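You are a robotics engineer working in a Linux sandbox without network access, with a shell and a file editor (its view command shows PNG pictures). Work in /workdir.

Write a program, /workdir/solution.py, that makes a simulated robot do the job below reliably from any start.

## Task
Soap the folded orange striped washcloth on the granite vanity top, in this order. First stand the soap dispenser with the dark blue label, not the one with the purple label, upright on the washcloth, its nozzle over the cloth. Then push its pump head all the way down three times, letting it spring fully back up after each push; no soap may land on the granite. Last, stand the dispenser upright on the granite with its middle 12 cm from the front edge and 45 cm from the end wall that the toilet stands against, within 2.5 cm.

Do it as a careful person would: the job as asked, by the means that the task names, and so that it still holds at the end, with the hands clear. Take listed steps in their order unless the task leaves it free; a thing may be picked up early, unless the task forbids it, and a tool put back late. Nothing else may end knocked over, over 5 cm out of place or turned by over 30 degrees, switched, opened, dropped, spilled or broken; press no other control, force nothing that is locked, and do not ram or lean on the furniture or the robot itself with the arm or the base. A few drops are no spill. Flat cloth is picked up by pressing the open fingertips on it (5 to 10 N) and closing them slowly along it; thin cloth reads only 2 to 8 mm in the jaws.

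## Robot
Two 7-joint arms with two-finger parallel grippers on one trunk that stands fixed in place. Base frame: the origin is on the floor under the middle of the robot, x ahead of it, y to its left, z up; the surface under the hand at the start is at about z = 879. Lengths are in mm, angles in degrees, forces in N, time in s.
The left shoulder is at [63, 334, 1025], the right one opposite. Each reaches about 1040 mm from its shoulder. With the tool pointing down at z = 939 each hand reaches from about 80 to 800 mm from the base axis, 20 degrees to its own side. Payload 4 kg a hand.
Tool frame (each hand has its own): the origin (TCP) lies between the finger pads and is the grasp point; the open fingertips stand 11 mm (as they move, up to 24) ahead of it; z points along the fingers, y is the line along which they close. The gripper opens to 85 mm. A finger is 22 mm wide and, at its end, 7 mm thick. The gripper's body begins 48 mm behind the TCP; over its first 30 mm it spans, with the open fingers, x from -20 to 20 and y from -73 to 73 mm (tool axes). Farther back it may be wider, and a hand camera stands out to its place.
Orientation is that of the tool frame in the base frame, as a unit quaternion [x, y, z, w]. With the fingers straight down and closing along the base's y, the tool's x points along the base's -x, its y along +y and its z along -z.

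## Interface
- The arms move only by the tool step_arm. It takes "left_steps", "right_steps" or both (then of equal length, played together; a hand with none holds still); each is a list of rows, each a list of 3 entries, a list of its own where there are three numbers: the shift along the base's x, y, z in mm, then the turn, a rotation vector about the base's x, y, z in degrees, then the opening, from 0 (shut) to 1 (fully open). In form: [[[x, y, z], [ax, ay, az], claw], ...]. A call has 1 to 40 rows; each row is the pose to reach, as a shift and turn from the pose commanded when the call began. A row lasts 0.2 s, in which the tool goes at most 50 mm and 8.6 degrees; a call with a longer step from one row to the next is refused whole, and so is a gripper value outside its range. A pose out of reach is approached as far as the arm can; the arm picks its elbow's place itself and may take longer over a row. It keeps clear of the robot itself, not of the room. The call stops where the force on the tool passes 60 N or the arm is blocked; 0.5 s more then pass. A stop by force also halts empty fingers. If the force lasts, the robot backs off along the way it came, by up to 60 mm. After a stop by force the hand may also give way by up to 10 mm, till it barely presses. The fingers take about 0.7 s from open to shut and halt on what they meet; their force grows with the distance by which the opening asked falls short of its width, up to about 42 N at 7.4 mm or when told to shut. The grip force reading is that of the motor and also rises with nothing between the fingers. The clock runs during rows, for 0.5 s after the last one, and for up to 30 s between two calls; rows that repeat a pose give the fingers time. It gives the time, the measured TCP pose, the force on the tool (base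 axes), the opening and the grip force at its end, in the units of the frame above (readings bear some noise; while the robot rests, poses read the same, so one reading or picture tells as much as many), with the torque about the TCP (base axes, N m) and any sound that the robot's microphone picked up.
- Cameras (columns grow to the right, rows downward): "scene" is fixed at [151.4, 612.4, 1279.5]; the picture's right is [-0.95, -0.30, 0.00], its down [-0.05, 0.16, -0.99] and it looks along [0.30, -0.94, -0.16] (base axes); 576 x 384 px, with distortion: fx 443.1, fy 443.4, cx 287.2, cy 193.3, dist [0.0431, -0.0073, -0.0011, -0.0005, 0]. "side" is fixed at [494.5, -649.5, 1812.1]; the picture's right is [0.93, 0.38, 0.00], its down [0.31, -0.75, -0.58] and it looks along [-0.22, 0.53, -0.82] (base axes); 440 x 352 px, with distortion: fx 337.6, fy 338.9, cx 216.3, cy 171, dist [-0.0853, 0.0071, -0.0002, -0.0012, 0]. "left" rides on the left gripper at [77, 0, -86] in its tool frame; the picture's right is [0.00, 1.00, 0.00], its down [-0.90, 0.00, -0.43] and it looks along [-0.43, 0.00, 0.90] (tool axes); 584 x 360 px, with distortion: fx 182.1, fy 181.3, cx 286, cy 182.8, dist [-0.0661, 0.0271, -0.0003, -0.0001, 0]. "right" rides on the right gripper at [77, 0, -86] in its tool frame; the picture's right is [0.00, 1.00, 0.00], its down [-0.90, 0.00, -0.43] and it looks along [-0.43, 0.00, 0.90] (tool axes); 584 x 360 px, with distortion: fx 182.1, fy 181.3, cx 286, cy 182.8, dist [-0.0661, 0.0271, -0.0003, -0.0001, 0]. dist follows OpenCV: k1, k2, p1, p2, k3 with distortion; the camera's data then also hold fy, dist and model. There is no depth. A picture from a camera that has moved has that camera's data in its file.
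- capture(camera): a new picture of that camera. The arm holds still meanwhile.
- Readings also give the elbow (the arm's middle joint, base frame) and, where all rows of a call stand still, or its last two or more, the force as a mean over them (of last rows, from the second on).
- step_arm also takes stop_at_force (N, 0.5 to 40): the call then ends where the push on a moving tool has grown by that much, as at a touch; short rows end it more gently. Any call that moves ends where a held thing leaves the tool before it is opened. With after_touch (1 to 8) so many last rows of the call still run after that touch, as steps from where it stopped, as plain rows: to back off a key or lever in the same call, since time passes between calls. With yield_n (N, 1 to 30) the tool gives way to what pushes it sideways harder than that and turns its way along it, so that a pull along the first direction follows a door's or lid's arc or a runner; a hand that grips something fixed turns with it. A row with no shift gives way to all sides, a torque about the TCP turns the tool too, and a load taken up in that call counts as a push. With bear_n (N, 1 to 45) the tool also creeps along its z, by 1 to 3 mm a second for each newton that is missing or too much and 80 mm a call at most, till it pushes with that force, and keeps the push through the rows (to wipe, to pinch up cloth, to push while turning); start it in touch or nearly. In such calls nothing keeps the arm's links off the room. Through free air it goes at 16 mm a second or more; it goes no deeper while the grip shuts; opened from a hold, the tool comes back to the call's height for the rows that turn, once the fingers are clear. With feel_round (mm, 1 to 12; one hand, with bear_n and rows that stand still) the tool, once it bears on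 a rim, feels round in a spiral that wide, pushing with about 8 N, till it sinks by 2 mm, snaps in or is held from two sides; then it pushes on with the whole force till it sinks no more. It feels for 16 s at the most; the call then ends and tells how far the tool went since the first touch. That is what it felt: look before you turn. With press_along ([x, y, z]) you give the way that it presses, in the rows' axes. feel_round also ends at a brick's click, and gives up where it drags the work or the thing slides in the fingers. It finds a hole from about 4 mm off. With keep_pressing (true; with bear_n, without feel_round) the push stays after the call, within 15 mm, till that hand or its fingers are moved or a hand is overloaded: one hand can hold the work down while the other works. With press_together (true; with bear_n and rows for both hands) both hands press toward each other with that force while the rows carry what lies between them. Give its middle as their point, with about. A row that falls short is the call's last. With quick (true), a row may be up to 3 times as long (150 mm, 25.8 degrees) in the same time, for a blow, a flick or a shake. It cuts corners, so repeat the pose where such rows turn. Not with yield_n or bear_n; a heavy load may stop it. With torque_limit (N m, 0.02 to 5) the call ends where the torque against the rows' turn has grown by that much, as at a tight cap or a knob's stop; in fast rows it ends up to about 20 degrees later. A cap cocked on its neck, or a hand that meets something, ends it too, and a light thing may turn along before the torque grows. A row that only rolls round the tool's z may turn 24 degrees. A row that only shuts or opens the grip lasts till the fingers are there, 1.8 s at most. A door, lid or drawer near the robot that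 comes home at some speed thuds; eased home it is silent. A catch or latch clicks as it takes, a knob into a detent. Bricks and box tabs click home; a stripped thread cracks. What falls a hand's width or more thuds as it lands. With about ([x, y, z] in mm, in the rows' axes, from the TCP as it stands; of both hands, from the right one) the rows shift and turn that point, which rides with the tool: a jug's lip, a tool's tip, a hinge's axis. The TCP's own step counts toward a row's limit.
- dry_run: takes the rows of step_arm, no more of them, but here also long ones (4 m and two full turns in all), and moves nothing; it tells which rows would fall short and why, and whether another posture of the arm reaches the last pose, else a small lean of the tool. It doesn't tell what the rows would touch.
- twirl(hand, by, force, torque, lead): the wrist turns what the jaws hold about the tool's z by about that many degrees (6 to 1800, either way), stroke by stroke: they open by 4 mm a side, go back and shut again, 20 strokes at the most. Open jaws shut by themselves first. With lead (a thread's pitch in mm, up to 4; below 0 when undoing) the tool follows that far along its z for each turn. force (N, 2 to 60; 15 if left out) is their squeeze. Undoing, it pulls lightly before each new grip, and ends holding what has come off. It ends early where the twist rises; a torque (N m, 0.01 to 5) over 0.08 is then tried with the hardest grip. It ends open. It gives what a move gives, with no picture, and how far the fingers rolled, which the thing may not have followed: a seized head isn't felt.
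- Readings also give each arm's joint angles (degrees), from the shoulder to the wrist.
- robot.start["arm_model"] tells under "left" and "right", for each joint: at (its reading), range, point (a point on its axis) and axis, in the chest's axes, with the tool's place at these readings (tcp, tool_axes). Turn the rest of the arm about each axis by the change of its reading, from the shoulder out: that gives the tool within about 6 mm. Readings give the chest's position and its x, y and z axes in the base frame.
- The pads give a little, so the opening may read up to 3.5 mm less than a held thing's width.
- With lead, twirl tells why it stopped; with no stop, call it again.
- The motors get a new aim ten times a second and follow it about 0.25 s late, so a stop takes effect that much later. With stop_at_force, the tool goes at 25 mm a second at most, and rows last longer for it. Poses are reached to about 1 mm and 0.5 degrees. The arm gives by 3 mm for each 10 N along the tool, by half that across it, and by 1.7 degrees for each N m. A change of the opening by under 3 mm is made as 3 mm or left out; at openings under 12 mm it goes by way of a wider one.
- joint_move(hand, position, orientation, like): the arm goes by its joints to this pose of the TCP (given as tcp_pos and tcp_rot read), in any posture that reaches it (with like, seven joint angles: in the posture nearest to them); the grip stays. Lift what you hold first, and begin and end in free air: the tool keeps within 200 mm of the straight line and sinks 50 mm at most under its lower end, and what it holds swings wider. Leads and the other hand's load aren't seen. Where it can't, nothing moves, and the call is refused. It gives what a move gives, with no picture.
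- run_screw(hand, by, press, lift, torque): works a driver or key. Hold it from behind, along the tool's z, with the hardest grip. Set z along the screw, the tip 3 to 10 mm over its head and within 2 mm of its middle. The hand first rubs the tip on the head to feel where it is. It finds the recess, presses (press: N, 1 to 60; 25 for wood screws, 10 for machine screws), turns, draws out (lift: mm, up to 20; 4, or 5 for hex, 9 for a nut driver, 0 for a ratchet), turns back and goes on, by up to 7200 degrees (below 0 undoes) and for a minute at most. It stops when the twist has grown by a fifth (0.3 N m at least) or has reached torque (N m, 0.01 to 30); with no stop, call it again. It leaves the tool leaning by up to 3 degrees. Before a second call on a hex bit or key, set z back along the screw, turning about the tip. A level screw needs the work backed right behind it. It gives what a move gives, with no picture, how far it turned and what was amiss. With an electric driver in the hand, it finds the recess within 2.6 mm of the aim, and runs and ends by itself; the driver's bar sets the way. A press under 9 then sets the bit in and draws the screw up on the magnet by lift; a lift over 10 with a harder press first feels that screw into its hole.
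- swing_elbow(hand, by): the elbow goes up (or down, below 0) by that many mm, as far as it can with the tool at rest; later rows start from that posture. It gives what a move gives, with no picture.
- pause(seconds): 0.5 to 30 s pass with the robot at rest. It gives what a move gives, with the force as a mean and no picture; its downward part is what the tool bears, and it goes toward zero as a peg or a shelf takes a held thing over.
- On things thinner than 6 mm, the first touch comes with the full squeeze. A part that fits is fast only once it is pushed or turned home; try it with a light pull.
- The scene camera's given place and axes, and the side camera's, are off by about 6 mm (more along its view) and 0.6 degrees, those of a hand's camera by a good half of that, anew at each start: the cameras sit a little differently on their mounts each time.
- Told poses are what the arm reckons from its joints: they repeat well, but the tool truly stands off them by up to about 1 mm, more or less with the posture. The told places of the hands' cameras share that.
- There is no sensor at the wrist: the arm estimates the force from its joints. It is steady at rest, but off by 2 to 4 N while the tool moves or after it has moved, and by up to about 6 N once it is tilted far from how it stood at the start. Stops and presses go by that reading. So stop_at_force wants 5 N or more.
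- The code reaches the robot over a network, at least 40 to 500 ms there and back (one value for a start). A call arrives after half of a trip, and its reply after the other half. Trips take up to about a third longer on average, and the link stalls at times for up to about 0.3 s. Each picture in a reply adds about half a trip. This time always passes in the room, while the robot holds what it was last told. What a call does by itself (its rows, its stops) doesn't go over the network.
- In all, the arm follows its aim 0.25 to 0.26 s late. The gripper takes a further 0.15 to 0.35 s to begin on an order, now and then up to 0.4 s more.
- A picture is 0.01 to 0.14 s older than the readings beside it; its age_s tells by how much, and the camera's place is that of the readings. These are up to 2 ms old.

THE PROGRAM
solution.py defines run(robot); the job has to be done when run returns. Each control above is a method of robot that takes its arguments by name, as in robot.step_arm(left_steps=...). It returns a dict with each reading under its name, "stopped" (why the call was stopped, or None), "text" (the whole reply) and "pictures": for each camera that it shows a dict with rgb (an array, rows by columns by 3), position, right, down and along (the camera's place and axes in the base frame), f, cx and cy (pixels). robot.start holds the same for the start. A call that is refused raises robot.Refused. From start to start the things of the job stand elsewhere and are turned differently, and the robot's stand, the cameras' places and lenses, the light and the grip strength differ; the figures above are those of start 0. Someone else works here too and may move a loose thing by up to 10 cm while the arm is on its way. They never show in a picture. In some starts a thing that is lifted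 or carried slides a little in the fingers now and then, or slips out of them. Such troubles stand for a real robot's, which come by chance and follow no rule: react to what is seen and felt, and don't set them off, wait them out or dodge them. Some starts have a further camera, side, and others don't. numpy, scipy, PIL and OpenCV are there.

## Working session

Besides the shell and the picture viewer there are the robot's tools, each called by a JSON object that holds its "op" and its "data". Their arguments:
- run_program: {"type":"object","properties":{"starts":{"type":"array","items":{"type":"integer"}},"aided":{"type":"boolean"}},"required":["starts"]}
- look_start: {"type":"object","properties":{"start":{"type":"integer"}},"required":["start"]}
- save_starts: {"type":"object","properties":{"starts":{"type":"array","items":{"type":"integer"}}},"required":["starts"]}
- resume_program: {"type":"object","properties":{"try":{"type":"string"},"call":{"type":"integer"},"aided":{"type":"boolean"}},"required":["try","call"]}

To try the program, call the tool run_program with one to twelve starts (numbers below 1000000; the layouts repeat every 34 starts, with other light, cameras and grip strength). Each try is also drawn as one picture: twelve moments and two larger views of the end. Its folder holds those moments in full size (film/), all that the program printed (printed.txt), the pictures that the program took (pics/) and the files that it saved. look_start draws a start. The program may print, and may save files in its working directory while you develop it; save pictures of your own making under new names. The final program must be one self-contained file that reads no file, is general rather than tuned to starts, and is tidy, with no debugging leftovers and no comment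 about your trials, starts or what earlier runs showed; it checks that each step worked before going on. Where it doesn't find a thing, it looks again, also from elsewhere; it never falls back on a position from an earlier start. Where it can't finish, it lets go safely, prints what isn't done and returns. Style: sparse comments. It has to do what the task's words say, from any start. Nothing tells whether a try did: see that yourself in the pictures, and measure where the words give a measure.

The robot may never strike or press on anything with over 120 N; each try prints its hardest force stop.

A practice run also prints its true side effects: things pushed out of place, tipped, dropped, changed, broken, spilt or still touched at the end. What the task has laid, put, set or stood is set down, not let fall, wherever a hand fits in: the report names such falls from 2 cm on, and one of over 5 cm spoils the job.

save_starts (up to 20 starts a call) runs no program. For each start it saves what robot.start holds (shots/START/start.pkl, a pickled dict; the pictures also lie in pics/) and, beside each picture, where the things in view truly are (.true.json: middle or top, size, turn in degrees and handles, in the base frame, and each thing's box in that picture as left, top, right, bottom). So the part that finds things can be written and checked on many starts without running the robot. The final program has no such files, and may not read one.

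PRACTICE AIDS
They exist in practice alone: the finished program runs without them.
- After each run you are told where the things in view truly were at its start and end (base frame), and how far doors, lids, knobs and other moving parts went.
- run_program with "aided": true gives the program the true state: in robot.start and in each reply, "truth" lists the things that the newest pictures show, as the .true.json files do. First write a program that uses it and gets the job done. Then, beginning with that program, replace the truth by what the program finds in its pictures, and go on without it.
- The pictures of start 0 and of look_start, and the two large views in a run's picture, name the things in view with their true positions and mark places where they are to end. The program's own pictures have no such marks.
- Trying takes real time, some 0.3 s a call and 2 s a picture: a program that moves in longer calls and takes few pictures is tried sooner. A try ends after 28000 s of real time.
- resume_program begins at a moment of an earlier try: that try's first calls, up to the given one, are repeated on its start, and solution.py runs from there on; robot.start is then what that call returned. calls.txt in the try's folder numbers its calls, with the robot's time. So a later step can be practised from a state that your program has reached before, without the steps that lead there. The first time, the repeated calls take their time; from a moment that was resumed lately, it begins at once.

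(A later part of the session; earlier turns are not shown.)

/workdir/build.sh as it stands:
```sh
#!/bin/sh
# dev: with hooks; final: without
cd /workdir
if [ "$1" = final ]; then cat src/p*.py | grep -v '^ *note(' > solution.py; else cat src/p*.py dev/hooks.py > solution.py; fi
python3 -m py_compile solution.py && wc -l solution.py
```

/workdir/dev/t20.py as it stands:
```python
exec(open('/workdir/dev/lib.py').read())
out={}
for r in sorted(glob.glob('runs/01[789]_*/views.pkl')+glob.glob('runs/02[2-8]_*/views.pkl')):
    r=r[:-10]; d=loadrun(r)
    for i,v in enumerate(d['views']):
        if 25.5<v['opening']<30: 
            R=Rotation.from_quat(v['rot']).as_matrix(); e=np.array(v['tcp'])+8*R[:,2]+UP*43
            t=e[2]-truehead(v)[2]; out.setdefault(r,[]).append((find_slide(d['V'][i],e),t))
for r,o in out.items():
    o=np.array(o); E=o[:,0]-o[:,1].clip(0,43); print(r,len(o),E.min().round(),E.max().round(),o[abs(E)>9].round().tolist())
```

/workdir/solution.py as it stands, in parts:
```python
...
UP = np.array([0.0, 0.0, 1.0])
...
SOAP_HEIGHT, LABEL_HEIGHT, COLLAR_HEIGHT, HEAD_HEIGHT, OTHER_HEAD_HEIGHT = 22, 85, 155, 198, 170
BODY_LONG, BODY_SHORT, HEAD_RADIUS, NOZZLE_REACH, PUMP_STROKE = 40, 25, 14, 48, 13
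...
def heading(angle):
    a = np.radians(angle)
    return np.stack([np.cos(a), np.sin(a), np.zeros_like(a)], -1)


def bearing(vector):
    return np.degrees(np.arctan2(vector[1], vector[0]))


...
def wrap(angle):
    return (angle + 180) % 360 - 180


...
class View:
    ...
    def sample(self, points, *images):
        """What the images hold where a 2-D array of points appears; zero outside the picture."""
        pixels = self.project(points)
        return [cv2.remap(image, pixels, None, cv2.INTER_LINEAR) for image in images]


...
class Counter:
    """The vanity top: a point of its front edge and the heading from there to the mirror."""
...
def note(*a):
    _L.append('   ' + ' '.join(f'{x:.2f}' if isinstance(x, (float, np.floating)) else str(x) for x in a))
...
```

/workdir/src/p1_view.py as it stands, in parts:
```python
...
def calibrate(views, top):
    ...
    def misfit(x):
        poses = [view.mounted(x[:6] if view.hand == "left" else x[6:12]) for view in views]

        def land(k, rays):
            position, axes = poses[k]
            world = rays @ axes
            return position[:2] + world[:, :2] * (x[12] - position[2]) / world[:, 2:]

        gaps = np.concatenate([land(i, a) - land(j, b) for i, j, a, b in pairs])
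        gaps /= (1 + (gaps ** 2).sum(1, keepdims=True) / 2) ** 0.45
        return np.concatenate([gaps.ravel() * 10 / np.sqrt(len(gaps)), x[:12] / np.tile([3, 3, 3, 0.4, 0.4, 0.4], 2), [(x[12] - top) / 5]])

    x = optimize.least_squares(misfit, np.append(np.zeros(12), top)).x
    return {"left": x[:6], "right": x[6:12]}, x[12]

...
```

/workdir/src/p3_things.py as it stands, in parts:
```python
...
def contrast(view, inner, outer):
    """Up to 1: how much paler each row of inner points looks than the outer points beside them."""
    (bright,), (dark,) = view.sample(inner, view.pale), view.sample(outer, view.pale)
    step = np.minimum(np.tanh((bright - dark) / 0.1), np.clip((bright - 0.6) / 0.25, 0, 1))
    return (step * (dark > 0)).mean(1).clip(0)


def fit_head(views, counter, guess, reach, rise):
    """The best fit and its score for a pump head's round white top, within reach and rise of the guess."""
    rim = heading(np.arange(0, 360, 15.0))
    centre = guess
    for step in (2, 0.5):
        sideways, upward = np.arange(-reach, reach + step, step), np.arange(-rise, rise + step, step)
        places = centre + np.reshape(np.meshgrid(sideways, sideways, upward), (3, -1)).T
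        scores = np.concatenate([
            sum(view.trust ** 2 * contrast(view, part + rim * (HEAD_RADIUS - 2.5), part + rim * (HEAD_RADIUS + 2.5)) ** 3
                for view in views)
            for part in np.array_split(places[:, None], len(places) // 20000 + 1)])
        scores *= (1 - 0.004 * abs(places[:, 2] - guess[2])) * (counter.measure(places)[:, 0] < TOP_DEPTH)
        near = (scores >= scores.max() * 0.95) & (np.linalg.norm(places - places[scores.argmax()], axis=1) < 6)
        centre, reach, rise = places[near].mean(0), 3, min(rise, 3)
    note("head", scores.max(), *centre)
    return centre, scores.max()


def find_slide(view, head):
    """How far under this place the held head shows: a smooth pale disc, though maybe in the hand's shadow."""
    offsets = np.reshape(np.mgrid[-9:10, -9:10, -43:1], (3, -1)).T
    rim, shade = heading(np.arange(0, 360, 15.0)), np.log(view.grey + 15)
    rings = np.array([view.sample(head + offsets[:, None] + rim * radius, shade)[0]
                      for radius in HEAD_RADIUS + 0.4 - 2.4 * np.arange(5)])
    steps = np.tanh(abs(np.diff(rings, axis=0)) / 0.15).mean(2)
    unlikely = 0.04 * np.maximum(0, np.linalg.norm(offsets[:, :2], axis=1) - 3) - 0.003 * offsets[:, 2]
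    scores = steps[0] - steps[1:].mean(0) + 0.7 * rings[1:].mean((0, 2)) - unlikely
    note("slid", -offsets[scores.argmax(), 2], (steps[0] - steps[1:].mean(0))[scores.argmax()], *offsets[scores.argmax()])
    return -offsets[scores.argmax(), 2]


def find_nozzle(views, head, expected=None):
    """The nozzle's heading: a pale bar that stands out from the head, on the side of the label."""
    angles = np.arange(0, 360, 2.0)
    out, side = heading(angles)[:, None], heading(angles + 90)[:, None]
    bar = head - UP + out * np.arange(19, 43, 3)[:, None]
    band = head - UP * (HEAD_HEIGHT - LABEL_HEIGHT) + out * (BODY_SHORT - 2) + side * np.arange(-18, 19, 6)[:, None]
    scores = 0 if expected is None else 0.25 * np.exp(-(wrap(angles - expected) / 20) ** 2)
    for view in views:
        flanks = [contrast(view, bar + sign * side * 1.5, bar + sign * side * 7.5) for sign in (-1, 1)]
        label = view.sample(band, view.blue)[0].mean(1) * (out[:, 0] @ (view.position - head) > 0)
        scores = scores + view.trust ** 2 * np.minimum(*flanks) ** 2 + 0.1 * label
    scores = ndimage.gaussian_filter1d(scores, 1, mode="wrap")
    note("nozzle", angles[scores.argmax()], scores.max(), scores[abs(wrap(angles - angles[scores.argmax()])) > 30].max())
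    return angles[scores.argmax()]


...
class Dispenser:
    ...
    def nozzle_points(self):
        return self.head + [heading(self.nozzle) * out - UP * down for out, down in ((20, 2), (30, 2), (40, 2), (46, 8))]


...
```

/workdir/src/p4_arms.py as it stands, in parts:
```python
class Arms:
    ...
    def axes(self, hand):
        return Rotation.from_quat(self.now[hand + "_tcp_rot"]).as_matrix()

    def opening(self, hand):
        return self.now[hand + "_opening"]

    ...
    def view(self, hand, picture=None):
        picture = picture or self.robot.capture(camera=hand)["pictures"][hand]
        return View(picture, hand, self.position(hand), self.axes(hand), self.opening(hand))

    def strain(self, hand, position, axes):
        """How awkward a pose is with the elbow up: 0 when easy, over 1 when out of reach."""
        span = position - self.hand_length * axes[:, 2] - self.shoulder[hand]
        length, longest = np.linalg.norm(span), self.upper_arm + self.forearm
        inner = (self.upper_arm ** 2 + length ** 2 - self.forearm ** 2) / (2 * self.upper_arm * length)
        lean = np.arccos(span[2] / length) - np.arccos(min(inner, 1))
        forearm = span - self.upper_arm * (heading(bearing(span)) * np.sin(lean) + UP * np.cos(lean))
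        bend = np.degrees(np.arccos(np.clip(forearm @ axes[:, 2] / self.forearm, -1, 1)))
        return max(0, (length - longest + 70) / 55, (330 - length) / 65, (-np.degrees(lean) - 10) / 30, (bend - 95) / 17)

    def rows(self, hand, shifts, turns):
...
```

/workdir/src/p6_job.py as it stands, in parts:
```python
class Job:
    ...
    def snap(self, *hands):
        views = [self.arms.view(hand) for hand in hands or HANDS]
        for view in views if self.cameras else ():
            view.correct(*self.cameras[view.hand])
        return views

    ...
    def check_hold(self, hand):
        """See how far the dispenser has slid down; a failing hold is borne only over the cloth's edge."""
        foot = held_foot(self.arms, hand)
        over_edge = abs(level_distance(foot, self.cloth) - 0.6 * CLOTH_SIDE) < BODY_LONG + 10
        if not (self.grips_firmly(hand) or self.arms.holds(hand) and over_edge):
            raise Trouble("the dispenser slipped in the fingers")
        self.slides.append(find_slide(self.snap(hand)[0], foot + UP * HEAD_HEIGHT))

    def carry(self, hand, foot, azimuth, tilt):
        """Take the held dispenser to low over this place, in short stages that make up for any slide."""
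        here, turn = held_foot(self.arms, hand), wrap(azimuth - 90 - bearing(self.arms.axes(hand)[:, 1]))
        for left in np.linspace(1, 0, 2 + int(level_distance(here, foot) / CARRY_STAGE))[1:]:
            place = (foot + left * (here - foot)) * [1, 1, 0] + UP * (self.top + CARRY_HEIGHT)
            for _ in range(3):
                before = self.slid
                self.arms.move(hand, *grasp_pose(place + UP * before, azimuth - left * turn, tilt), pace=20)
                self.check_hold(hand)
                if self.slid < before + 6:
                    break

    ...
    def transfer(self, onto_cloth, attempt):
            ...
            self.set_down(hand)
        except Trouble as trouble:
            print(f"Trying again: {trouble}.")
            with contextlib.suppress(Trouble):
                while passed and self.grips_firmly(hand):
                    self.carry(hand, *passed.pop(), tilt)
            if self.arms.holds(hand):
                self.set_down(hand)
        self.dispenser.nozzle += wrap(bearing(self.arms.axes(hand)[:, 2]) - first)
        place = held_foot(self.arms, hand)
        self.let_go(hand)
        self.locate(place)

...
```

```bash
cd /workdir && python3 - <<'E'
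p='src/p3_things.py'; s=open(p).read()
old=s[s.index("def find_slide("):s.index("def find_nozzle(")]
new='''def find_slide(view, head, azimuth):
    """How far under this place the held head shows: a smooth pale disc, though maybe in the hand's shadow."""
    forward, sideways, down = np.reshape(np.mgrid[-8:20, -5:6, 0:47], (3, -1))
    places = head + np.column_stack([forward, sideways, down]) @ [heading(azimuth), heading(azimuth + 90), -UP]
    rim, shade = heading(np.arange(0, 360, 15.0)), np.log(view.grey + 15)
    rings = np.array([view.sample(places[:, None] + rim * radius, shade)[0]
                      for radius in HEAD_RADIUS + 0.4 - 2.4 * np.arange(5)])
    steps = np.tanh(abs(np.diff(rings, axis=0)) / 0.15).mean(2)
    astray = (np.maximum(forward - 0.3 * down, -forward) - 3).clip(0) + (abs(sideways) - 3).clip(0)
    scores = steps[0] - steps[1:].mean(0) + 0.7 * rings[1:].mean((0, 2)) - 0.04 * astray - 0.002 * down
    note("slid", down[scores.argmax()], (steps[0] - steps[1:].mean(0))[scores.argmax()], forward[scores.argmax()])
    return down[scores.argmax()]


'''
open(p,'w').write(s.replace(old,new))
p='src/p4_arms.py'; s=open(p).read()
k='''    def opening(self, hand):
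'''
s=s.replace(k,'''    def azimuth(self, hand):
        return bearing(self.axes(hand)[:, 1]) + 90

'''+k); open(p,'w').write(s)
p='src/p6_job.py'; s=open(p).read()
s=s.replace("find_slide(self.snap(hand)[0], foot + UP * HEAD_HEIGHT))","find_slide(self.snap(hand)[0], foot + UP * HEAD_HEIGHT, self.arms.azimuth(hand)))")
s=s.replace("wrap(azimuth - 90 - bearing(self.arms.axes(hand)[:, 1]))","wrap(azimuth - self.arms.azimuth(hand))")
s=s.replace("wrap(bearing(self.arms.axes(hand)[:, 2]) - first)","wrap(self.arms.azimuth(hand) - first)")
open(p,'w').write(s)
E
sed -i "s/find_slide(d\['V'\]\[i\],e)/find_slide(d['V'][i],e,bearing(R[:,1])+90)/; s/runs\/01\[789\]_/runs\/03[1-9]_/" dev/t20.py; python3 dev/t20.py | tail -24; ./build.sh final; awk 'length>120{print FILENAME": "FNR": "length}' solution.py; python3 -m pyflakes solution.py 2>&1 | head
```

```text
runs/022_start103 77 -4.0 4.0 []
runs/023_start207 3 -4.0 -2.0 []
runs/024_start207 3 -3.0 -2.0 []
runs/025_start207 7 -4.0 -1.0 []
runs/026_start207 3 -3.0 -2.0 []
runs/027_start207 16 -4.0 3.0 []
runs/028_start140 24 -3.0 2.0 []
runs/028_start241 8 -1.0 0.0 []
runs/028_start37 13 -2.0 -1.0 []
runs/028_start85 23 -1.0 6.0 []
runs/028_start87 22 -1.0 5.0 []
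runs/028_start88 21 -0.0 4.0 []
runs/031_start241 17 -1.0 1.0 []
runs/031_start275 17 -1.0 3.0 []
runs/031_start309 16 -3.0 0.0 []
runs/031_start343 21 -3.0 1.0 []
runs/031_start37 20 -2.0 -0.0 []
runs/031_start377 17 -2.0 2.0 []
runs/032_start140 28 -2.0 3.0 []
runs/032_start174 26 -2.0 6.0 []
runs/032_start37 18 -6.0 0.0 []
1020 solution.py
solution.py: 202: 139
solution.py: 385: 121
solution.py: 432: 121
solution.py: 513: 121
python3.13: No module named pyflakes
```

```bash
cd /workdir && sed -n '202p;385p;432p;513p' solution.py && python3 - <<'E'
def rep(p,a,b):
    s=open(p).read(); assert a in s,a; open(p,'w').write(s.replace(a,b))
rep('src/p1_view.py',"""        return np.concatenate([gaps.ravel() * 10 / np.sqrt(len(gaps)), x[:12] / np.tile([3, 3, 3, 0.4, 0.4, 0.4], 2), [(x[12] - top) / 5]])

    x = optimize.least_squares(misfit, np.append(np.zeros(12), top)).x
""","""        return np.concatenate([gaps.ravel() * 10 / np.sqrt(len(gaps)), (x - told) / spread])

    told, spread = np.append(np.zeros(12), top), np.append(np.tile([3, 3, 3, 0.4, 0.4, 0.4], 2), 5)
    x = optimize.least_squares(misfit, told).x
""")
rep('src/p3_things.py',"""    rim = heading(np.arange(0, 360, 15.0))
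    centre = guess
""","""    inner, outer = (heading(np.arange(0, 360, 15.0)) * (HEAD_RADIUS + beyond) for beyond in (-2.5, 2.5))
    centre = guess
""")
rep('src/p3_things.py',"""            sum(view.trust ** 2 * contrast(view, part + rim * (HEAD_RADIUS - 2.5), part + rim * (HEAD_RADIUS + 2.5)) ** 3
                for view in views)
""","""            sum(view.trust ** 2 * contrast(view, part + inner, part + outer) ** 3 for view in views)
""")
rep('src/p3_things.py',"""        return self.head + [heading(self.nozzle) * out - UP * down for out, down in ((20, 2), (30, 2), (40, 2), (46, 8))]
""","""        return self.head + np.array([[20, 2], [30, 2], [40, 2], [46, 8]]) @ [heading(self.nozzle), -UP]
""")
rep('src/p4_arms.py',"""        return max(0, (length - longest + 70) / 55, (330 - length) / 65, (-np.degrees(lean) - 10) / 30, (bend - 95) / 17)
""","""        too_far, too_near = (length - longest + 70) / 55, (330 - length) / 65
        return max(0, too_far, too_near, (-np.degrees(lean) - 10) / 30, (bend - 95) / 17)
""")
E
./build.sh final; awk 'length>120{print FILENAME": "FNR": "length}' solution.py; python3 - <<'E'
import ast,re,collections
s=open('/workdir/solution.py').read(); t=ast.parse(s)
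names=collections.Counter(re.findall(r'[A-Za-z_]\w*',s))
defs=[n.name for n in ast.walk(t) if isinstance(n,(ast.FunctionDef,ast.ClassDef))]+[n.id for n in ast.walk(t) if isinstance(n,ast.Name) and isinstance(n.ctx,ast.Store)]+[n.attr for n in ast.walk(t) if isinstance(n,ast.Attribute) and isinstance(n.ctx,ast.Store)]+[a.arg for n in ast.walk(t) if isinstance(n,ast.arguments) for a in n.args]
print(sorted({d for d in defs if names[d]<2})); print([l.strip() for l in s.split('\n') if '#' in l]); print('note' in names, 'truth' in names)
E
```

```text
        return np.concatenate([gaps.ravel() * 10 / np.sqrt(len(gaps)), x[:12] / np.tile([3, 3, 3, 0.4, 0.4, 0.4], 2), [(x[12] - top) / 5]])
            sum(view.trust ** 2 * contrast(view, part + rim * (HEAD_RADIUS - 2.5), part + rim * (HEAD_RADIUS + 2.5)) ** 3
        return self.head + [heading(self.nozzle) * out - UP * down for out, down in ((20, 2), (30, 2), (40, 2), (46, 8))]
        return max(0, (length - longest + 70) / 55, (330 - length) / 65, (-np.degrees(lean) - 10) / 30, (bend - 95) / 17)
1021 solution.py
['run']
['# What the task asks.', "# Sizes of the things; the dispenser's heights count from its foot.", '# How the hands work; heights count from the top.', '# Where its red is burnt out, orange looks yellow or white.', '# Things in front can only hide orange, so it takes orange in a new place to show that the cloth has moved.', '# Fingers near the level can get caught between collar and nozzle if the dispenser slides.', "# Thin parts, such as a tap's lever, may reach out unseen from the nearest dark thing.", '# Looking', '# Moving the dispenser', '# One that has slid far hangs by its head, where a brisk touch would work the pump.', '# Pumping', '# A far-stretched arm gives so much that it only presses harder in one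 unbroken push.']
False False
```

```bash
cd /workdir && ls && wc -l solution.py && python -c "import ast;ast.parse(open('solution.py').read());print('ok')" && grep -n "note(" solution.py | head; cat build.sh
```

```text
__pycache__
build.sh
dev
pics
rig.sh
runs
shots
solution.py
src
start0
tab.py
1021 solution.py
ok
#!/bin/sh
# dev: with hooks; final: without
cd /workdir
if [ "$1" = final ]; then cat src/p*.py | grep -v '^ *note(' > solution.py; else cat src/p*.py dev/hooks.py > solution.py; fi
python3 -m py_compile solution.py && wc -l solution.py
```

```bash
cd /workdir && sed -n 1,520p solution.py
```

```text
"""Soap the washcloth: stand the blue dispenser on it, pump three times, stand it at its place.

Lengths are in mm, angles in degrees, forces in N. A heading is an angle about the base's z.
"""
import contextlib
import itertools
from dataclasses import dataclass

import cv2
import numpy as np
from scipy import ndimage, optimize, spatial
from scipy.spatial.transform import Rotation

UP = np.array([0.0, 0.0, 1.0])
HANDS = ("left", "right")

# What the task asks.
PUSHES = 3
GOAL_FROM_EDGE, GOAL_FROM_WALL = 120, 450

# Sizes of the things; the dispenser's heights count from its foot.
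TOP_GUESS, TOP_DEPTH, EDGE_ROUNDING, SPLASH_THICKNESS = 879.0, 500, 4, 22
CLOTH_SIDE, CLOTH_HEIGHT = 185, 18
SOAP_HEIGHT, LABEL_HEIGHT, COLLAR_HEIGHT, HEAD_HEIGHT, OTHER_HEAD_HEIGHT = 22, 85, 155, 198, 170
BODY_LONG, BODY_SHORT, HEAD_RADIUS, NOZZLE_REACH, PUMP_STROKE = 40, 25, 14, 48, 13

# How the hands work; heights count from the top.
LOOK_HEIGHT, TRAVEL_HEIGHT, CARRY_HEIGHT, CARRY_STAGE = 360, 280, 44, 40
GRASP_OPENING, STANDOFF, FAR_SLIDE, PUSH_STEP, PUSH_FORCE = 50, 90, 15, 7, 44


class Trouble(Exception):
    """A step could not be done or did not check out."""


def heading(angle):
    a = np.radians(angle)
    return np.stack([np.cos(a), np.sin(a), np.zeros_like(a)], -1)


def bearing(vector):
    return np.degrees(np.arctan2(vector[1], vector[0]))


def level_distance(first, second):
    return np.linalg.norm((first - second)[..., :2], axis=-1)


def wrap(angle):
    return (angle + 180) % 360 - 180


def tool_axes(azimuth, tilt):
    """Fingers leaning by tilt towards azimuth, closing level, the camera on the upper side."""
    along = heading(azimuth) * np.sin(np.radians(tilt)) - UP * np.cos(np.radians(tilt))
    closing = heading(azimuth - 90)
    return np.column_stack([np.cross(closing, along), closing, along])


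def gripper_boxes(opening):
    """The gripper as boxes (low corner, high corner) in its tool frame."""
    gap = opening / 2
    ahead = 13 * (1 - (opening / 85) ** 2)
    boxes = [((-38, -45, -310), (38, 45, -90)), ((-20, -45, -90), (20, 45, -48))]
    finger = [((-11, gap, ahead - 27), (11, gap + 9, ahead + 11)),
              ((-18, gap, -60), (18, gap + 31, ahead - 25)),
              ((-18, 30, -95), (18, 63 + gap / 4, -50))]
    for low, high in finger:
        boxes += [(low, high), ((low[0], -high[1], low[2]), (high[0], -low[1], high[2]))]
    return np.array(boxes, float)


def grid(origin, across, along, first, second):
    return origin + np.asarray(first)[:, None, None] * across + np.asarray(second)[None, :, None] * along


class View:
    """One picture of a hand camera, with the camera's place and what the gripper hides."""

    def __init__(self, picture, hand, tcp, axes, opening):
        self.hand = hand
        self.rgb = np.asarray(picture["rgb"], np.uint8)
        self.grey = self.rgb.mean(2, np.float32)
        self.focal = np.array([picture["f"], picture.get("fy", picture["f"])])
        self.centre = np.array([picture["cx"], picture["cy"]])
        self.dist = np.array(picture.get("dist", np.zeros(5)), float)
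        self.told = np.array(picture["position"], float), np.array([picture[k] for k in ("right", "down", "along")])
        self.position, self.axes = self.told
        hidden = np.zeros(self.grey.shape, np.uint8)
        for box in gripper_boxes(opening)[1:]:
            corners = np.array(list(itertools.product(*box.T))) @ axes.T + tcp
            local = (corners - self.position) @ self.axes.T
            pixels = local[:, :2] / np.maximum(local[:, 2:], 5) * self.focal + self.centre
            cv2.fillConvexPoly(hidden, cv2.convexHull(pixels.astype(np.int32)), 1)
        self.open = 1 - cv2.dilate(hidden, np.ones((19, 19), np.uint8)).astype(np.float32)

    def correct(self, error, granite, trust):
        """Apply the mount's error, and rate each pixel's colour against the granite's."""
        self.position, self.axes = self.mounted(error)
        self.trust = trust
        red, green, blue = np.moveaxis(self.rgb / granite.astype(np.float32), 2, 0)
        total = red + green + blue + 0.15
        self.pale = np.minimum(np.minimum(red, green), blue)
        self.dark = np.clip((0.6 - self.pale) / 0.15, 0, 1)
        # Where its red is burnt out, orange looks yellow or white.
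        burnt = self.rgb[..., 0] > 248
        warm = (red - blue - abs(np.minimum(green - (red + blue) / 2, ~burnt))) / total
        self.lit = self.open * (~burnt | (warm > 0.035))
        self.orange = np.clip((warm - 0.02) / 0.025, 0, 1) * (red > 0.7) * self.lit
        self.blue = np.clip(((blue - np.maximum(red, green)) / total - 0.04) / 0.08, 0, 1) * self.lit

    def mounted(self, error):
        """The camera's place and axes, given its mount's error (shift, then turn, in its own axes)."""
        position, axes = self.told
        return position + error[:3] @ axes, Rotation.from_rotvec(error[3:], degrees=True).as_matrix() @ axes

    def project(self, points):
        local = (np.asarray(points, float) - self.position) @ self.axes.T
        depth = np.maximum(local[..., 2], 1e-3)
        x, y = np.clip(local[..., 0] / depth, -3, 3), np.clip(local[..., 1] / depth, -3, 3)
        k1, k2, p1, p2, k3 = self.dist
        r2 = x * x + y * y
        radial = np.where(r2 < 4.5, 1 + r2 * (k1 + r2 * (k2 + r2 * k3)), 3)
        bent = np.stack([x * radial + 2 * p1 * x * y + p2 * (r2 + 2 * x * x),
                         y * radial + 2 * p2 * x * y + p1 * (r2 + 2 * y * y)], -1)
        return (bent * self.focal + self.centre).astype(np.float32)

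    def sample(self, points, *images):
        """What the images hold where a 2-D array of points appears; zero outside the picture."""
        pixels = self.project(points)
        return [cv2.remap(image, pixels, None, cv2.INTER_LINEAR) for image in images]


def blur(image, sigma):
    return cv2.GaussianBlur(image, (0, 0), sigma)


def speckle(view, points, step):
    """The granite's pattern as the view shows it on a grid of points, and where it shows any."""
    grey, shown = view.sample(points, view.grey, view.open)
    shown = (shown > 0.99).astype(np.float32)
    fine, coarse = (blur(grey * shown, s / step) / (blur(shown, s / step) + 1e-3) for s in (2.5, 9))
    return (fine - coarse) / (coarse + 20) * shown, shown


def agreement(first, second, sigma):
    """Local correlation of two patterns; blank areas count as none."""
    return blur(first * second, sigma) / np.sqrt((blur(first ** 2, sigma) + 5e-5) * (blur(second ** 2, sigma) + 5e-5))


def match_patches(first, second, size=32, reach=9):
    """Rows, columns and shifts of the patches of one pattern that are found again in the other."""
    (a, a_shown), (b, b_shown) = first, second
    whole = cv2.erode(a_shown * b_shown, np.ones((size + 8, size + 8), np.uint8))
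    half, found = size // 2, []
    margin = half + reach
    for i, j in itertools.product(range(margin, a.shape[0] - margin, 24), range(margin, a.shape[1] - margin, 24)):
        patch = a[i - half:i + half, j - half:j + half]
        if not whole[i, j] or np.median(abs(patch)) < 0.002:
            continue
        score = cv2.matchTemplate(b[i - margin:i + margin, j - margin:j + margin], patch, cv2.TM_CCOEFF_NORMED)
        k, m = np.unravel_index(score.argmax(), score.shape)
        if score[k, m] < 0.65 or not (0 < k < 2 * reach and 0 < m < 2 * reach):
            continue
        lines = np.array([score[k - 1:k + 2, m], score[k, m - 1:m + 2]])
        bend = 2 * lines[:, 1] - lines[:, 0] - lines[:, 2]
        if bend.min() > 0.02:
            found.append([i, j, *(np.array([k, m]) - reach + (lines[:, 2] - lines[:, 0]) / (2 * bend))])
    return np.reshape(found, (-1, 4))


def work_plane(height, step):
    return grid(UP * height, heading(0), heading(90), np.arange(100, 1400, step), np.arange(-900, 800, step))


def calibrate(views, top):
    """The mount errors of both cameras and the top's height that make the views agree on the granite."""
    step = 2.5
    plane = work_plane(top, step)
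    origin = plane[0, 0]
    patterns = [speckle(view, plane, step) for view in views]
    pairs = []
    for i, j in itertools.combinations(range(len(views)), 2):
        found = match_patches(patterns[i], patterns[j])
        rays = []
        for view, cells in ((views[i], found[:, :2]), (views[j], found[:, :2] + found[:, 2:])):
            rays.append((origin + np.pad(cells * step, ((0, 0), (0, 1))) - view.position) @ view.axes.T)
        pairs.append((i, j, *rays))
    if sum(len(pair[2]) for pair in pairs) < 20:
        return None

    def misfit(x):
        poses = [view.mounted(x[:6] if view.hand == "left" else x[6:12]) for view in views]

        def land(k, rays):
            position, axes = poses[k]
            world = rays @ axes
            return position[:2] + world[:, :2] * (x[12] - position[2]) / world[:, 2:]

        gaps = np.concatenate([land(i, a) - land(j, b) for i, j, a, b in pairs])
        gaps /= (1 + (gaps ** 2).sum(1, keepdims=True) / 2) ** 0.45
        return np.concatenate([gaps.ravel() * 10 / np.sqrt(len(gaps)), (x - told) / spread])

    told, spread = np.append(np.zeros(12), top), np.append(np.tile([3, 3, 3, 0.4, 0.4, 0.4], 2), 5)
    x = optimize.least_squares(misfit, told).x
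    return {"left": x[:6], "right": x[6:12]}, x[12]


def granite_seen(views, points, step):
    """For each view, how well its pattern at these points is borne out by a view from another place."""
    patterns = [speckle(view, points, step)[0] for view in views]
    seen = np.zeros((len(views), *points.shape[:2]), np.float32)
    for i, j in itertools.combinations(range(len(views)), 2):
        if np.linalg.norm(views[i].position - views[j].position) > 100:
            seen[[i, j]] = np.maximum(seen[[i, j]], agreement(patterns[i], patterns[j], 8 / step))
    return seen


def exposures(views, top):
    """For each hand's camera: the granite's mean colour, and the share of it that is not burnt out."""
    plane = work_plane(top, 4)
    pixels = {hand: [np.full((20, 3), 190.0)] for hand in HANDS}
    for view, seen in zip(views, granite_seen(views, plane, 4)):
        rgb, = view.sample(plane, view.rgb)
        pixels[view.hand].append(rgb[ndimage.minimum_filter(seen, 7) > 0.5])
    pixels = {hand: np.concatenate(found) for hand, found in pixels.items()}
    return {hand: (rgb[rgb.max(1) < 250].mean(0), (rgb.min(1) < 246).mean()) for hand, rgb in pixels.items()}


@dataclass
class Counter:
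    """The vanity top: a point of its front edge and the heading from there to the mirror."""
    origin: np.ndarray
    angle: float

    @property
    def inward(self):
        return heading(self.angle)

    @property
    def leftward(self):
        return heading(self.angle + 90)

    def point(self, inward, leftward, height=0):
        return self.origin + inward * self.inward + leftward * self.leftward + height * UP

    def measure(self, points):
        return (points - self.origin) @ np.column_stack([self.inward, self.leftward, UP])

    def plane(self, height, step):
        return grid(self.point(0, 0, height), self.inward, self.leftward,
                    np.arange(0, TOP_DEPTH, step), np.arange(-1000, 1000, step))

    def mirror(self):
        return np.concatenate([self.plane(height, 30)[-1] + self.inward * 35 for height in range(20, 400, 30)])


def guess_front(views, top):
    """The longest straight step from dark to light that has granite behind it."""
    step = 4
    plane = work_plane(top, step)
    slope, count = 0, 0
    for view in views:
        grey, shown = view.sample(plane, view.grey, view.open)
        shown = ndimage.minimum_filter(shown, 9) > 0.99
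        slope = slope + np.clip(np.gradient(blur(np.log(grey + 20), 1.5)), -0.08, 0.08) * shown
        count = count + shown
    slope = np.moveaxis(slope / np.maximum(count, 2), 0, -1)
    granite = blur((granite_seen(views, plane, step).max(0) > 0.7).astype(np.float32), 3)
    cells = np.argwhere(np.linalg.norm(slope, axis=2) > 0.02)
    slope, points = slope[tuple(cells.T)], plane[tuple(cells.T)]
    best = (0, 0, 0)
    for angle in np.arange(-75, 75.5, 0.5):
        normal = heading(angle)
        behind = ndimage.map_coordinates(granite, (cells + normal[:2] * 45 / step).T, order=0)
        votes = np.bincount(((points @ normal + 1000) / step).astype(int), slope @ normal[:2] * behind)
        votes = ndimage.uniform_filter1d(votes, 3)
        best = max(best, (votes.max(), angle, (votes.argmax() + 0.5) * step - 1000))
    return Counter(heading(best[1]) * best[2] + UP * top, best[1]) if best[0] > 2 else None


def refine_front(views, counter):
    """Fit the front edge in the views from above it; from farther out the slab's face shows too."""
    across, along = np.arange(-35.0, 36), np.arange(-1200.0, 1200, 4)
    strip = grid(counter.origin, counter.inward, counter.leftward, across, along)
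    found = []
    for view in views:
        grey, shown = view.sample(strip, view.grey, view.open)
        rise = ndimage.gaussian_filter1d(np.log(grey + 20).reshape(len(across), -1, 10).mean(2), 2, axis=0, order=1)
        inward, leftward, height = counter.measure(view.position)
        for k in np.flatnonzero((shown.reshape(len(across), -1, 10).min((0, 2)) > 0.99) & (rise.max(0) > 0.02)):
            place = along[10 * k + 5]
            doubt = 1 + np.hypot(place - leftward, height) / 300 + max(0, -inward) / 25
            found.append([place, across[rise[:, k].argmax()], doubt])
    if len(found) < 10:
        return None
    place, offset, doubt = np.transpose(found)
    line = optimize.least_squares(lambda x: (x[0] + x[1] * place / 1000 - offset) / doubt,
                                  [np.median(offset), 0], loss="cauchy").x
    return Counter(counter.point(line[0] - EDGE_ROUNDING, 0), counter.angle - np.degrees(line[1] / 1000))


def find_end_wall(views, counter, start):
    """The end wall's place along the edge, to the right of start, from the granite splash that lines it.

    The top's pattern ends at the splash, and the face's pattern agrees between views in its upright plane.
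    """
    places, depths = start - np.arange(0, 1100, 4), np.arange(20, TOP_DEPTH - 60, 3)
    seen = granite_seen(views, grid(counter.origin, counter.leftward, counter.inward, places, depths), 4)
    ends = np.convolve((seen.max(0) > 0.7).mean(1), np.repeat([-1 / 20, 1 / 20], 20), "same")
    positions = [view.position for view in views]
    apart = spatial.distance.cdist(positions, positions) > 100
    scores = np.zeros(len(places))
    for k in np.flatnonzero(ends > 0.25):
        face = grid(counter.point(0, places[k]), UP, counter.inward, np.arange(16, 90, 3), depths)
        patterns = np.array([np.tanh(speckle(view, face, 3)[0] / 0.04) for view in views])
        columns = (patterns * np.tensordot(apart, patterns, 1)).sum(0).mean(0)
        scores[k] = np.percentile(ndimage.uniform_filter1d(columns, 15), 35)
    if scores.max() < 0.25:
        return None
    peak = (scores > 0.75 * scores.max()) & (abs(places - places[scores.argmax()]) < 30)
    return places[peak].mean() - SPLASH_THICKNESS

def pooled(views, points, rating, validity):
    """The mean of a colour rating at these points over the views that show them, and their number."""
    total, count = 0, 0
    for view in views:
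        value, shown = view.sample(points, getattr(view, rating), getattr(view, validity))
        total, count = total + value * shown * view.trust, count + shown * view.trust
    return total / np.maximum(count, 1e-3), count


def find_cloth(views, counter, last_seen=None):
    """The middle of the cloth's upper face: that of the square which best fits what looks orange."""
    step = 4
    plane = counter.plane(CLOTH_HEIGHT, step)
    orange, count = pooled(views, plane, "orange", "lit")
    evidence = ndimage.grey_closing((np.minimum(orange, 0.6) / 0.3 - 1) * np.minimum(count / 0.7, 1), 5)
    solid = ndimage.binary_opening(evidence > 0.3, iterations=2).astype(np.uint8)
    for outline in cv2.findContours(solid, cv2.RETR_EXTERNAL, cv2.CHAIN_APPROX_SIMPLE)[0]:
        if max(cv2.minAreaRect(outline)[1]) * step < 1.4 * CLOTH_SIDE:
            cv2.fillConvexPoly(evidence, cv2.convexHull(outline), 1)
    cells = np.moveaxis(np.mgrid[-160:161:step, -160:161:step], 0, -1)
    score, cover = 0, 0
    for angle in range(0, 90, 5):
        outside = abs(cells @ heading(np.array([angle, angle + 90]))[:, :2].T).max(2) - CLOTH_SIDE / 2
        square = (outside < 0) / (outside < 0).sum()
        edged = np.tanh(-outside / 6) * (outside < 25) * square.max()
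        score = np.maximum(score, cv2.filter2D(evidence, -1, edged, borderType=cv2.BORDER_CONSTANT))
        cover = np.maximum(cover, cv2.filter2D(solid, cv2.CV_32F, square, borderType=cv2.BORDER_CONSTANT))
    if last_seen is not None:
        moved = level_distance(plane, last_seen)
        score *= moved < CLOTH_SIDE
    if score.max() < 0.65:
        return None
    # Things in front can only hide orange, so it takes orange in a new place to show that the cloth has moved.
    if last_seen is not None and cover.flat[score.argmax()] < cover[moved < 20].max(initial=0) + 0.05:
        return last_seen
    return plane[score > score.max() - 0.05].mean(0)


def find_soap(views, counter):
    """Places on the top where dark blue soap may stand, likeliest first; the other soap is teal."""
    plane = counter.plane(CLOTH_HEIGHT / 2 + SOAP_HEIGHT, 4)
    blue, count = pooled(views, plane, "blue", "open")
    score = blur(blue * count / (count + 0.3), 4)
    peaks = (score == ndimage.maximum_filter(score, 21)) & (score > max(0.12, score.max() / 2))
    return plane[peaks][np.argsort(-score[peaks])[:3]] - UP * (CLOTH_HEIGHT / 2 + SOAP_HEIGHT)


def contrast(view, inner, outer):
    """Up to 1: how much paler each row of inner points looks than the outer points beside them."""
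    (bright,), (dark,) = view.sample(inner, view.pale), view.sample(outer, view.pale)
    step = np.minimum(np.tanh((bright - dark) / 0.1), np.clip((bright - 0.6) / 0.25, 0, 1))
    return (step * (dark > 0)).mean(1).clip(0)


def fit_head(views, counter, guess, reach, rise):
    """The best fit and its score for a pump head's round white top, within reach and rise of the guess."""
    inner, outer = (heading(np.arange(0, 360, 15.0)) * (HEAD_RADIUS + beyond) for beyond in (-2.5, 2.5))
    centre = guess
    for step in (2, 0.5):
        sideways, upward = np.arange(-reach, reach + step, step), np.arange(-rise, rise + step, step)
        places = centre + np.reshape(np.meshgrid(sideways, sideways, upward), (3, -1)).T
        scores = np.concatenate([
            sum(view.trust ** 2 * contrast(view, part + inner, part + outer) ** 3 for view in views)
            for part in np.array_split(places[:, None], len(places) // 20000 + 1)])
        scores *= (1 - 0.004 * abs(places[:, 2] - guess[2])) * (counter.measure(places)[:, 0] < TOP_DEPTH)
        near = (scores >= scores.max() * 0.95) & (np.linalg.norm(places - places[scores.argmax()], axis=1) < 6)
        centre, reach, rise = places[near].mean(0), 3, min(rise, 3)
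    return centre, scores.max()


def find_slide(view, head, azimuth):
    """How far under this place the held head shows: a smooth pale disc, though maybe in the hand's shadow."""
    forward, sideways, down = np.reshape(np.mgrid[-8:20, -5:6, 0:47], (3, -1))
    places = head + np.column_stack([forward, sideways, down]) @ [heading(azimuth), heading(azimuth + 90), -UP]
    rim, shade = heading(np.arange(0, 360, 15.0)), np.log(view.grey + 15)
    rings = np.array([view.sample(places[:, None] + rim * radius, shade)[0]
                      for radius in HEAD_RADIUS + 0.4 - 2.4 * np.arange(5)])
    steps = np.tanh(abs(np.diff(rings, axis=0)) / 0.15).mean(2)
    astray = (np.maximum(forward - 0.3 * down, -forward) - 3).clip(0) + (abs(sideways) - 3).clip(0)
    scores = steps[0] - steps[1:].mean(0) + 0.7 * rings[1:].mean((0, 2)) - 0.04 * astray - 0.002 * down
    return down[scores.argmax()]


def find_nozzle(views, head, expected=None):
    """The nozzle's heading: a pale bar that stands out from the head, on the side of the label."""
    angles = np.arange(0, 360, 2.0)
    out, side = heading(angles)[:, None], heading(angles + 90)[:, None]
    bar = head - UP + out * np.arange(19, 43, 3)[:, None]
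    band = head - UP * (HEAD_HEIGHT - LABEL_HEIGHT) + out * (BODY_SHORT - 2) + side * np.arange(-18, 19, 6)[:, None]
    scores = 0 if expected is None else 0.25 * np.exp(-(wrap(angles - expected) / 20) ** 2)
    for view in views:
        flanks = [contrast(view, bar + sign * side * 1.5, bar + sign * side * 7.5) for sign in (-1, 1)]
        label = view.sample(band, view.blue)[0].mean(1) * (out[:, 0] @ (view.position - head) > 0)
        scores = scores + view.trust ** 2 * np.minimum(*flanks) ** 2 + 0.1 * label
    scores = ndimage.gaussian_filter1d(scores, 1, mode="wrap")
    return angles[scores.argmax()]


@dataclass
class Dispenser:
    """A standing dispenser: the middle of its head's top and its nozzle's heading."""
    head: np.ndarray
    nozzle: float

    def at(self, height):
        return self.head - UP * (HEAD_HEIGHT - height)

    def nozzle_points(self):
        return self.head + np.array([[20, 2], [30, 2], [40, 2], [46, 8]]) @ [heading(self.nozzle), -UP]


def find_dispenser(views, counter, cloth, expected):
    """The blue dispenser, if it is seen standing: its head has to show above its soap."""
    fits = [(None, 0)]
    for foot in find_soap(views, counter):
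        off_cloth = level_distance(foot, cloth) / CLOTH_SIDE
        guess = foot + UP * (HEAD_HEIGHT + CLOTH_HEIGHT * (off_cloth < 0.55))
        fits.append(fit_head(views, counter, guess, 40, 20 if 0.35 < off_cloth < 0.85 else 6))
    head, score = max(fits, key=lambda fit: fit[1])
    return Dispenser(head, find_nozzle(views, head, expected and expected.nozzle)) if score > 0.4 else None


def find_dark_things(views, counter, dispenser):
    """Points of whatever stands on the top and is dark in all views, apart from the dispenser."""
    found, standing = [], True
    for height in range(40, 181, 20):
        plane = counter.plane(height, 8)
        dark, count = pooled(views, plane, "dark", "open")
        here = ndimage.binary_opening((dark > 0.8) & (count > 1.2), np.ones((2, 2))) & standing
        standing = ndimage.binary_dilation(here, iterations=2)
        found.append(plane[here & (level_distance(plane, dispenser.head) > BODY_LONG + 15)])
    return np.concatenate(found)


def find_neighbour(views, counter, dispenser):
    """Points of the other dispenser, if it stands near."""
    beside = dispenser.head * [1, 1, 0] + UP * (counter.origin[2] + OTHER_HEAD_HEIGHT)
    head, score = fit_head(views, counter, beside, 200, 0)
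    if score < 0.2 * len(views) or level_distance(head, dispenser.head) < 2 * BODY_SHORT:
        return np.zeros((0, 3))
    neighbour = Dispenser(head, find_nozzle(views, head))
    ring = heading(np.arange(0, 360, 30.0))
    body = Rotation.from_euler("z", neighbour.nozzle, degrees=True).apply(ring * [BODY_SHORT, BODY_LONG, 0])
    return np.concatenate([neighbour.nozzle_points() + 4 * UP, head + ring * HEAD_RADIUS,
                           head - 40 * UP + ring * HEAD_RADIUS, head - 80 * UP + body, head - 120 * UP + body])

class Arms:
    """The robot's controls and its latest readings."""

    def __init__(self, robot):
        self.robot = robot
        self.now = dict(robot.start)
        self.asked = {hand: min(self.opening(hand), 85) for hand in HANDS}
        chest, axes = np.array(self.now["chest position"]), np.array(self.now["chest axes"])
        model = self.now["arm_model"]
        self.shoulder = {hand: chest + model[hand]["point"][1] @ axes for hand in HANDS}
        joints = np.array([*model["left"]["point"][1::2], model["left"]["tcp"]])
        self.upper_arm, self.forearm, self.hand_length = np.linalg.norm(np.diff(joints, axis=0), axis=1)

    def position(self, hand):
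        return np.array(self.now[hand + "_tcp_pos"], float)

    def axes(self, hand):
        return Rotation.from_quat(self.now[hand + "_tcp_rot"]).as_matrix()

    def azimuth(self, hand):
        return bearing(self.axes(hand)[:, 1]) + 90

    def opening(self, hand):
        return self.now[hand + "_opening"]

    def push(self, hand):
        return self.now[hand + "_force"][2]

    def holds(self, hand):
        return self.asked[hand] == 0 and self.opening(hand) > 6

    def view(self, hand, picture=None):
        picture = picture or self.robot.capture(camera=hand)["pictures"][hand]
        return View(picture, hand, self.position(hand), self.axes(hand), self.opening(hand))

    def strain(self, hand, position, axes):
        """How awkward a pose is with the elbow up: 0 when easy, over 1 when out of reach."""
        span = position - self.hand_length * axes[:, 2] - self.shoulder[hand]
        length, longest = np.linalg.norm(span), self.upper_arm + self.forearm
        inner = (self.upper_arm ** 2 + length ** 2 - self.forearm ** 2) / (2 * self.upper_arm * length)
        lean = np.arccos(span[2] / length) - np.arccos(min(inner, 1))
        forearm = span - self.upper_arm * (heading(bearing(span)) * np.sin(lean) + UP * np.cos(lean))
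        bend = np.degrees(np.arccos(np.clip(forearm @ axes[:, 2] / self.forearm, -1, 1)))
        too_far, too_near = (length - longest + 70) / 55, (330 - length) / 65
        return max(0, too_far, too_near, (-np.degrees(lean) - 10) / 30, (bend - 95) / 17)

    def rows(self, hand, shifts, turns):
        return {hand + "_steps": [[list(map(float, shift)), list(map(float, turn)), self.asked[hand] / 85]
                                  for shift, turn in zip(shifts, turns)]}

    def change(self, hand, position, axes):
```

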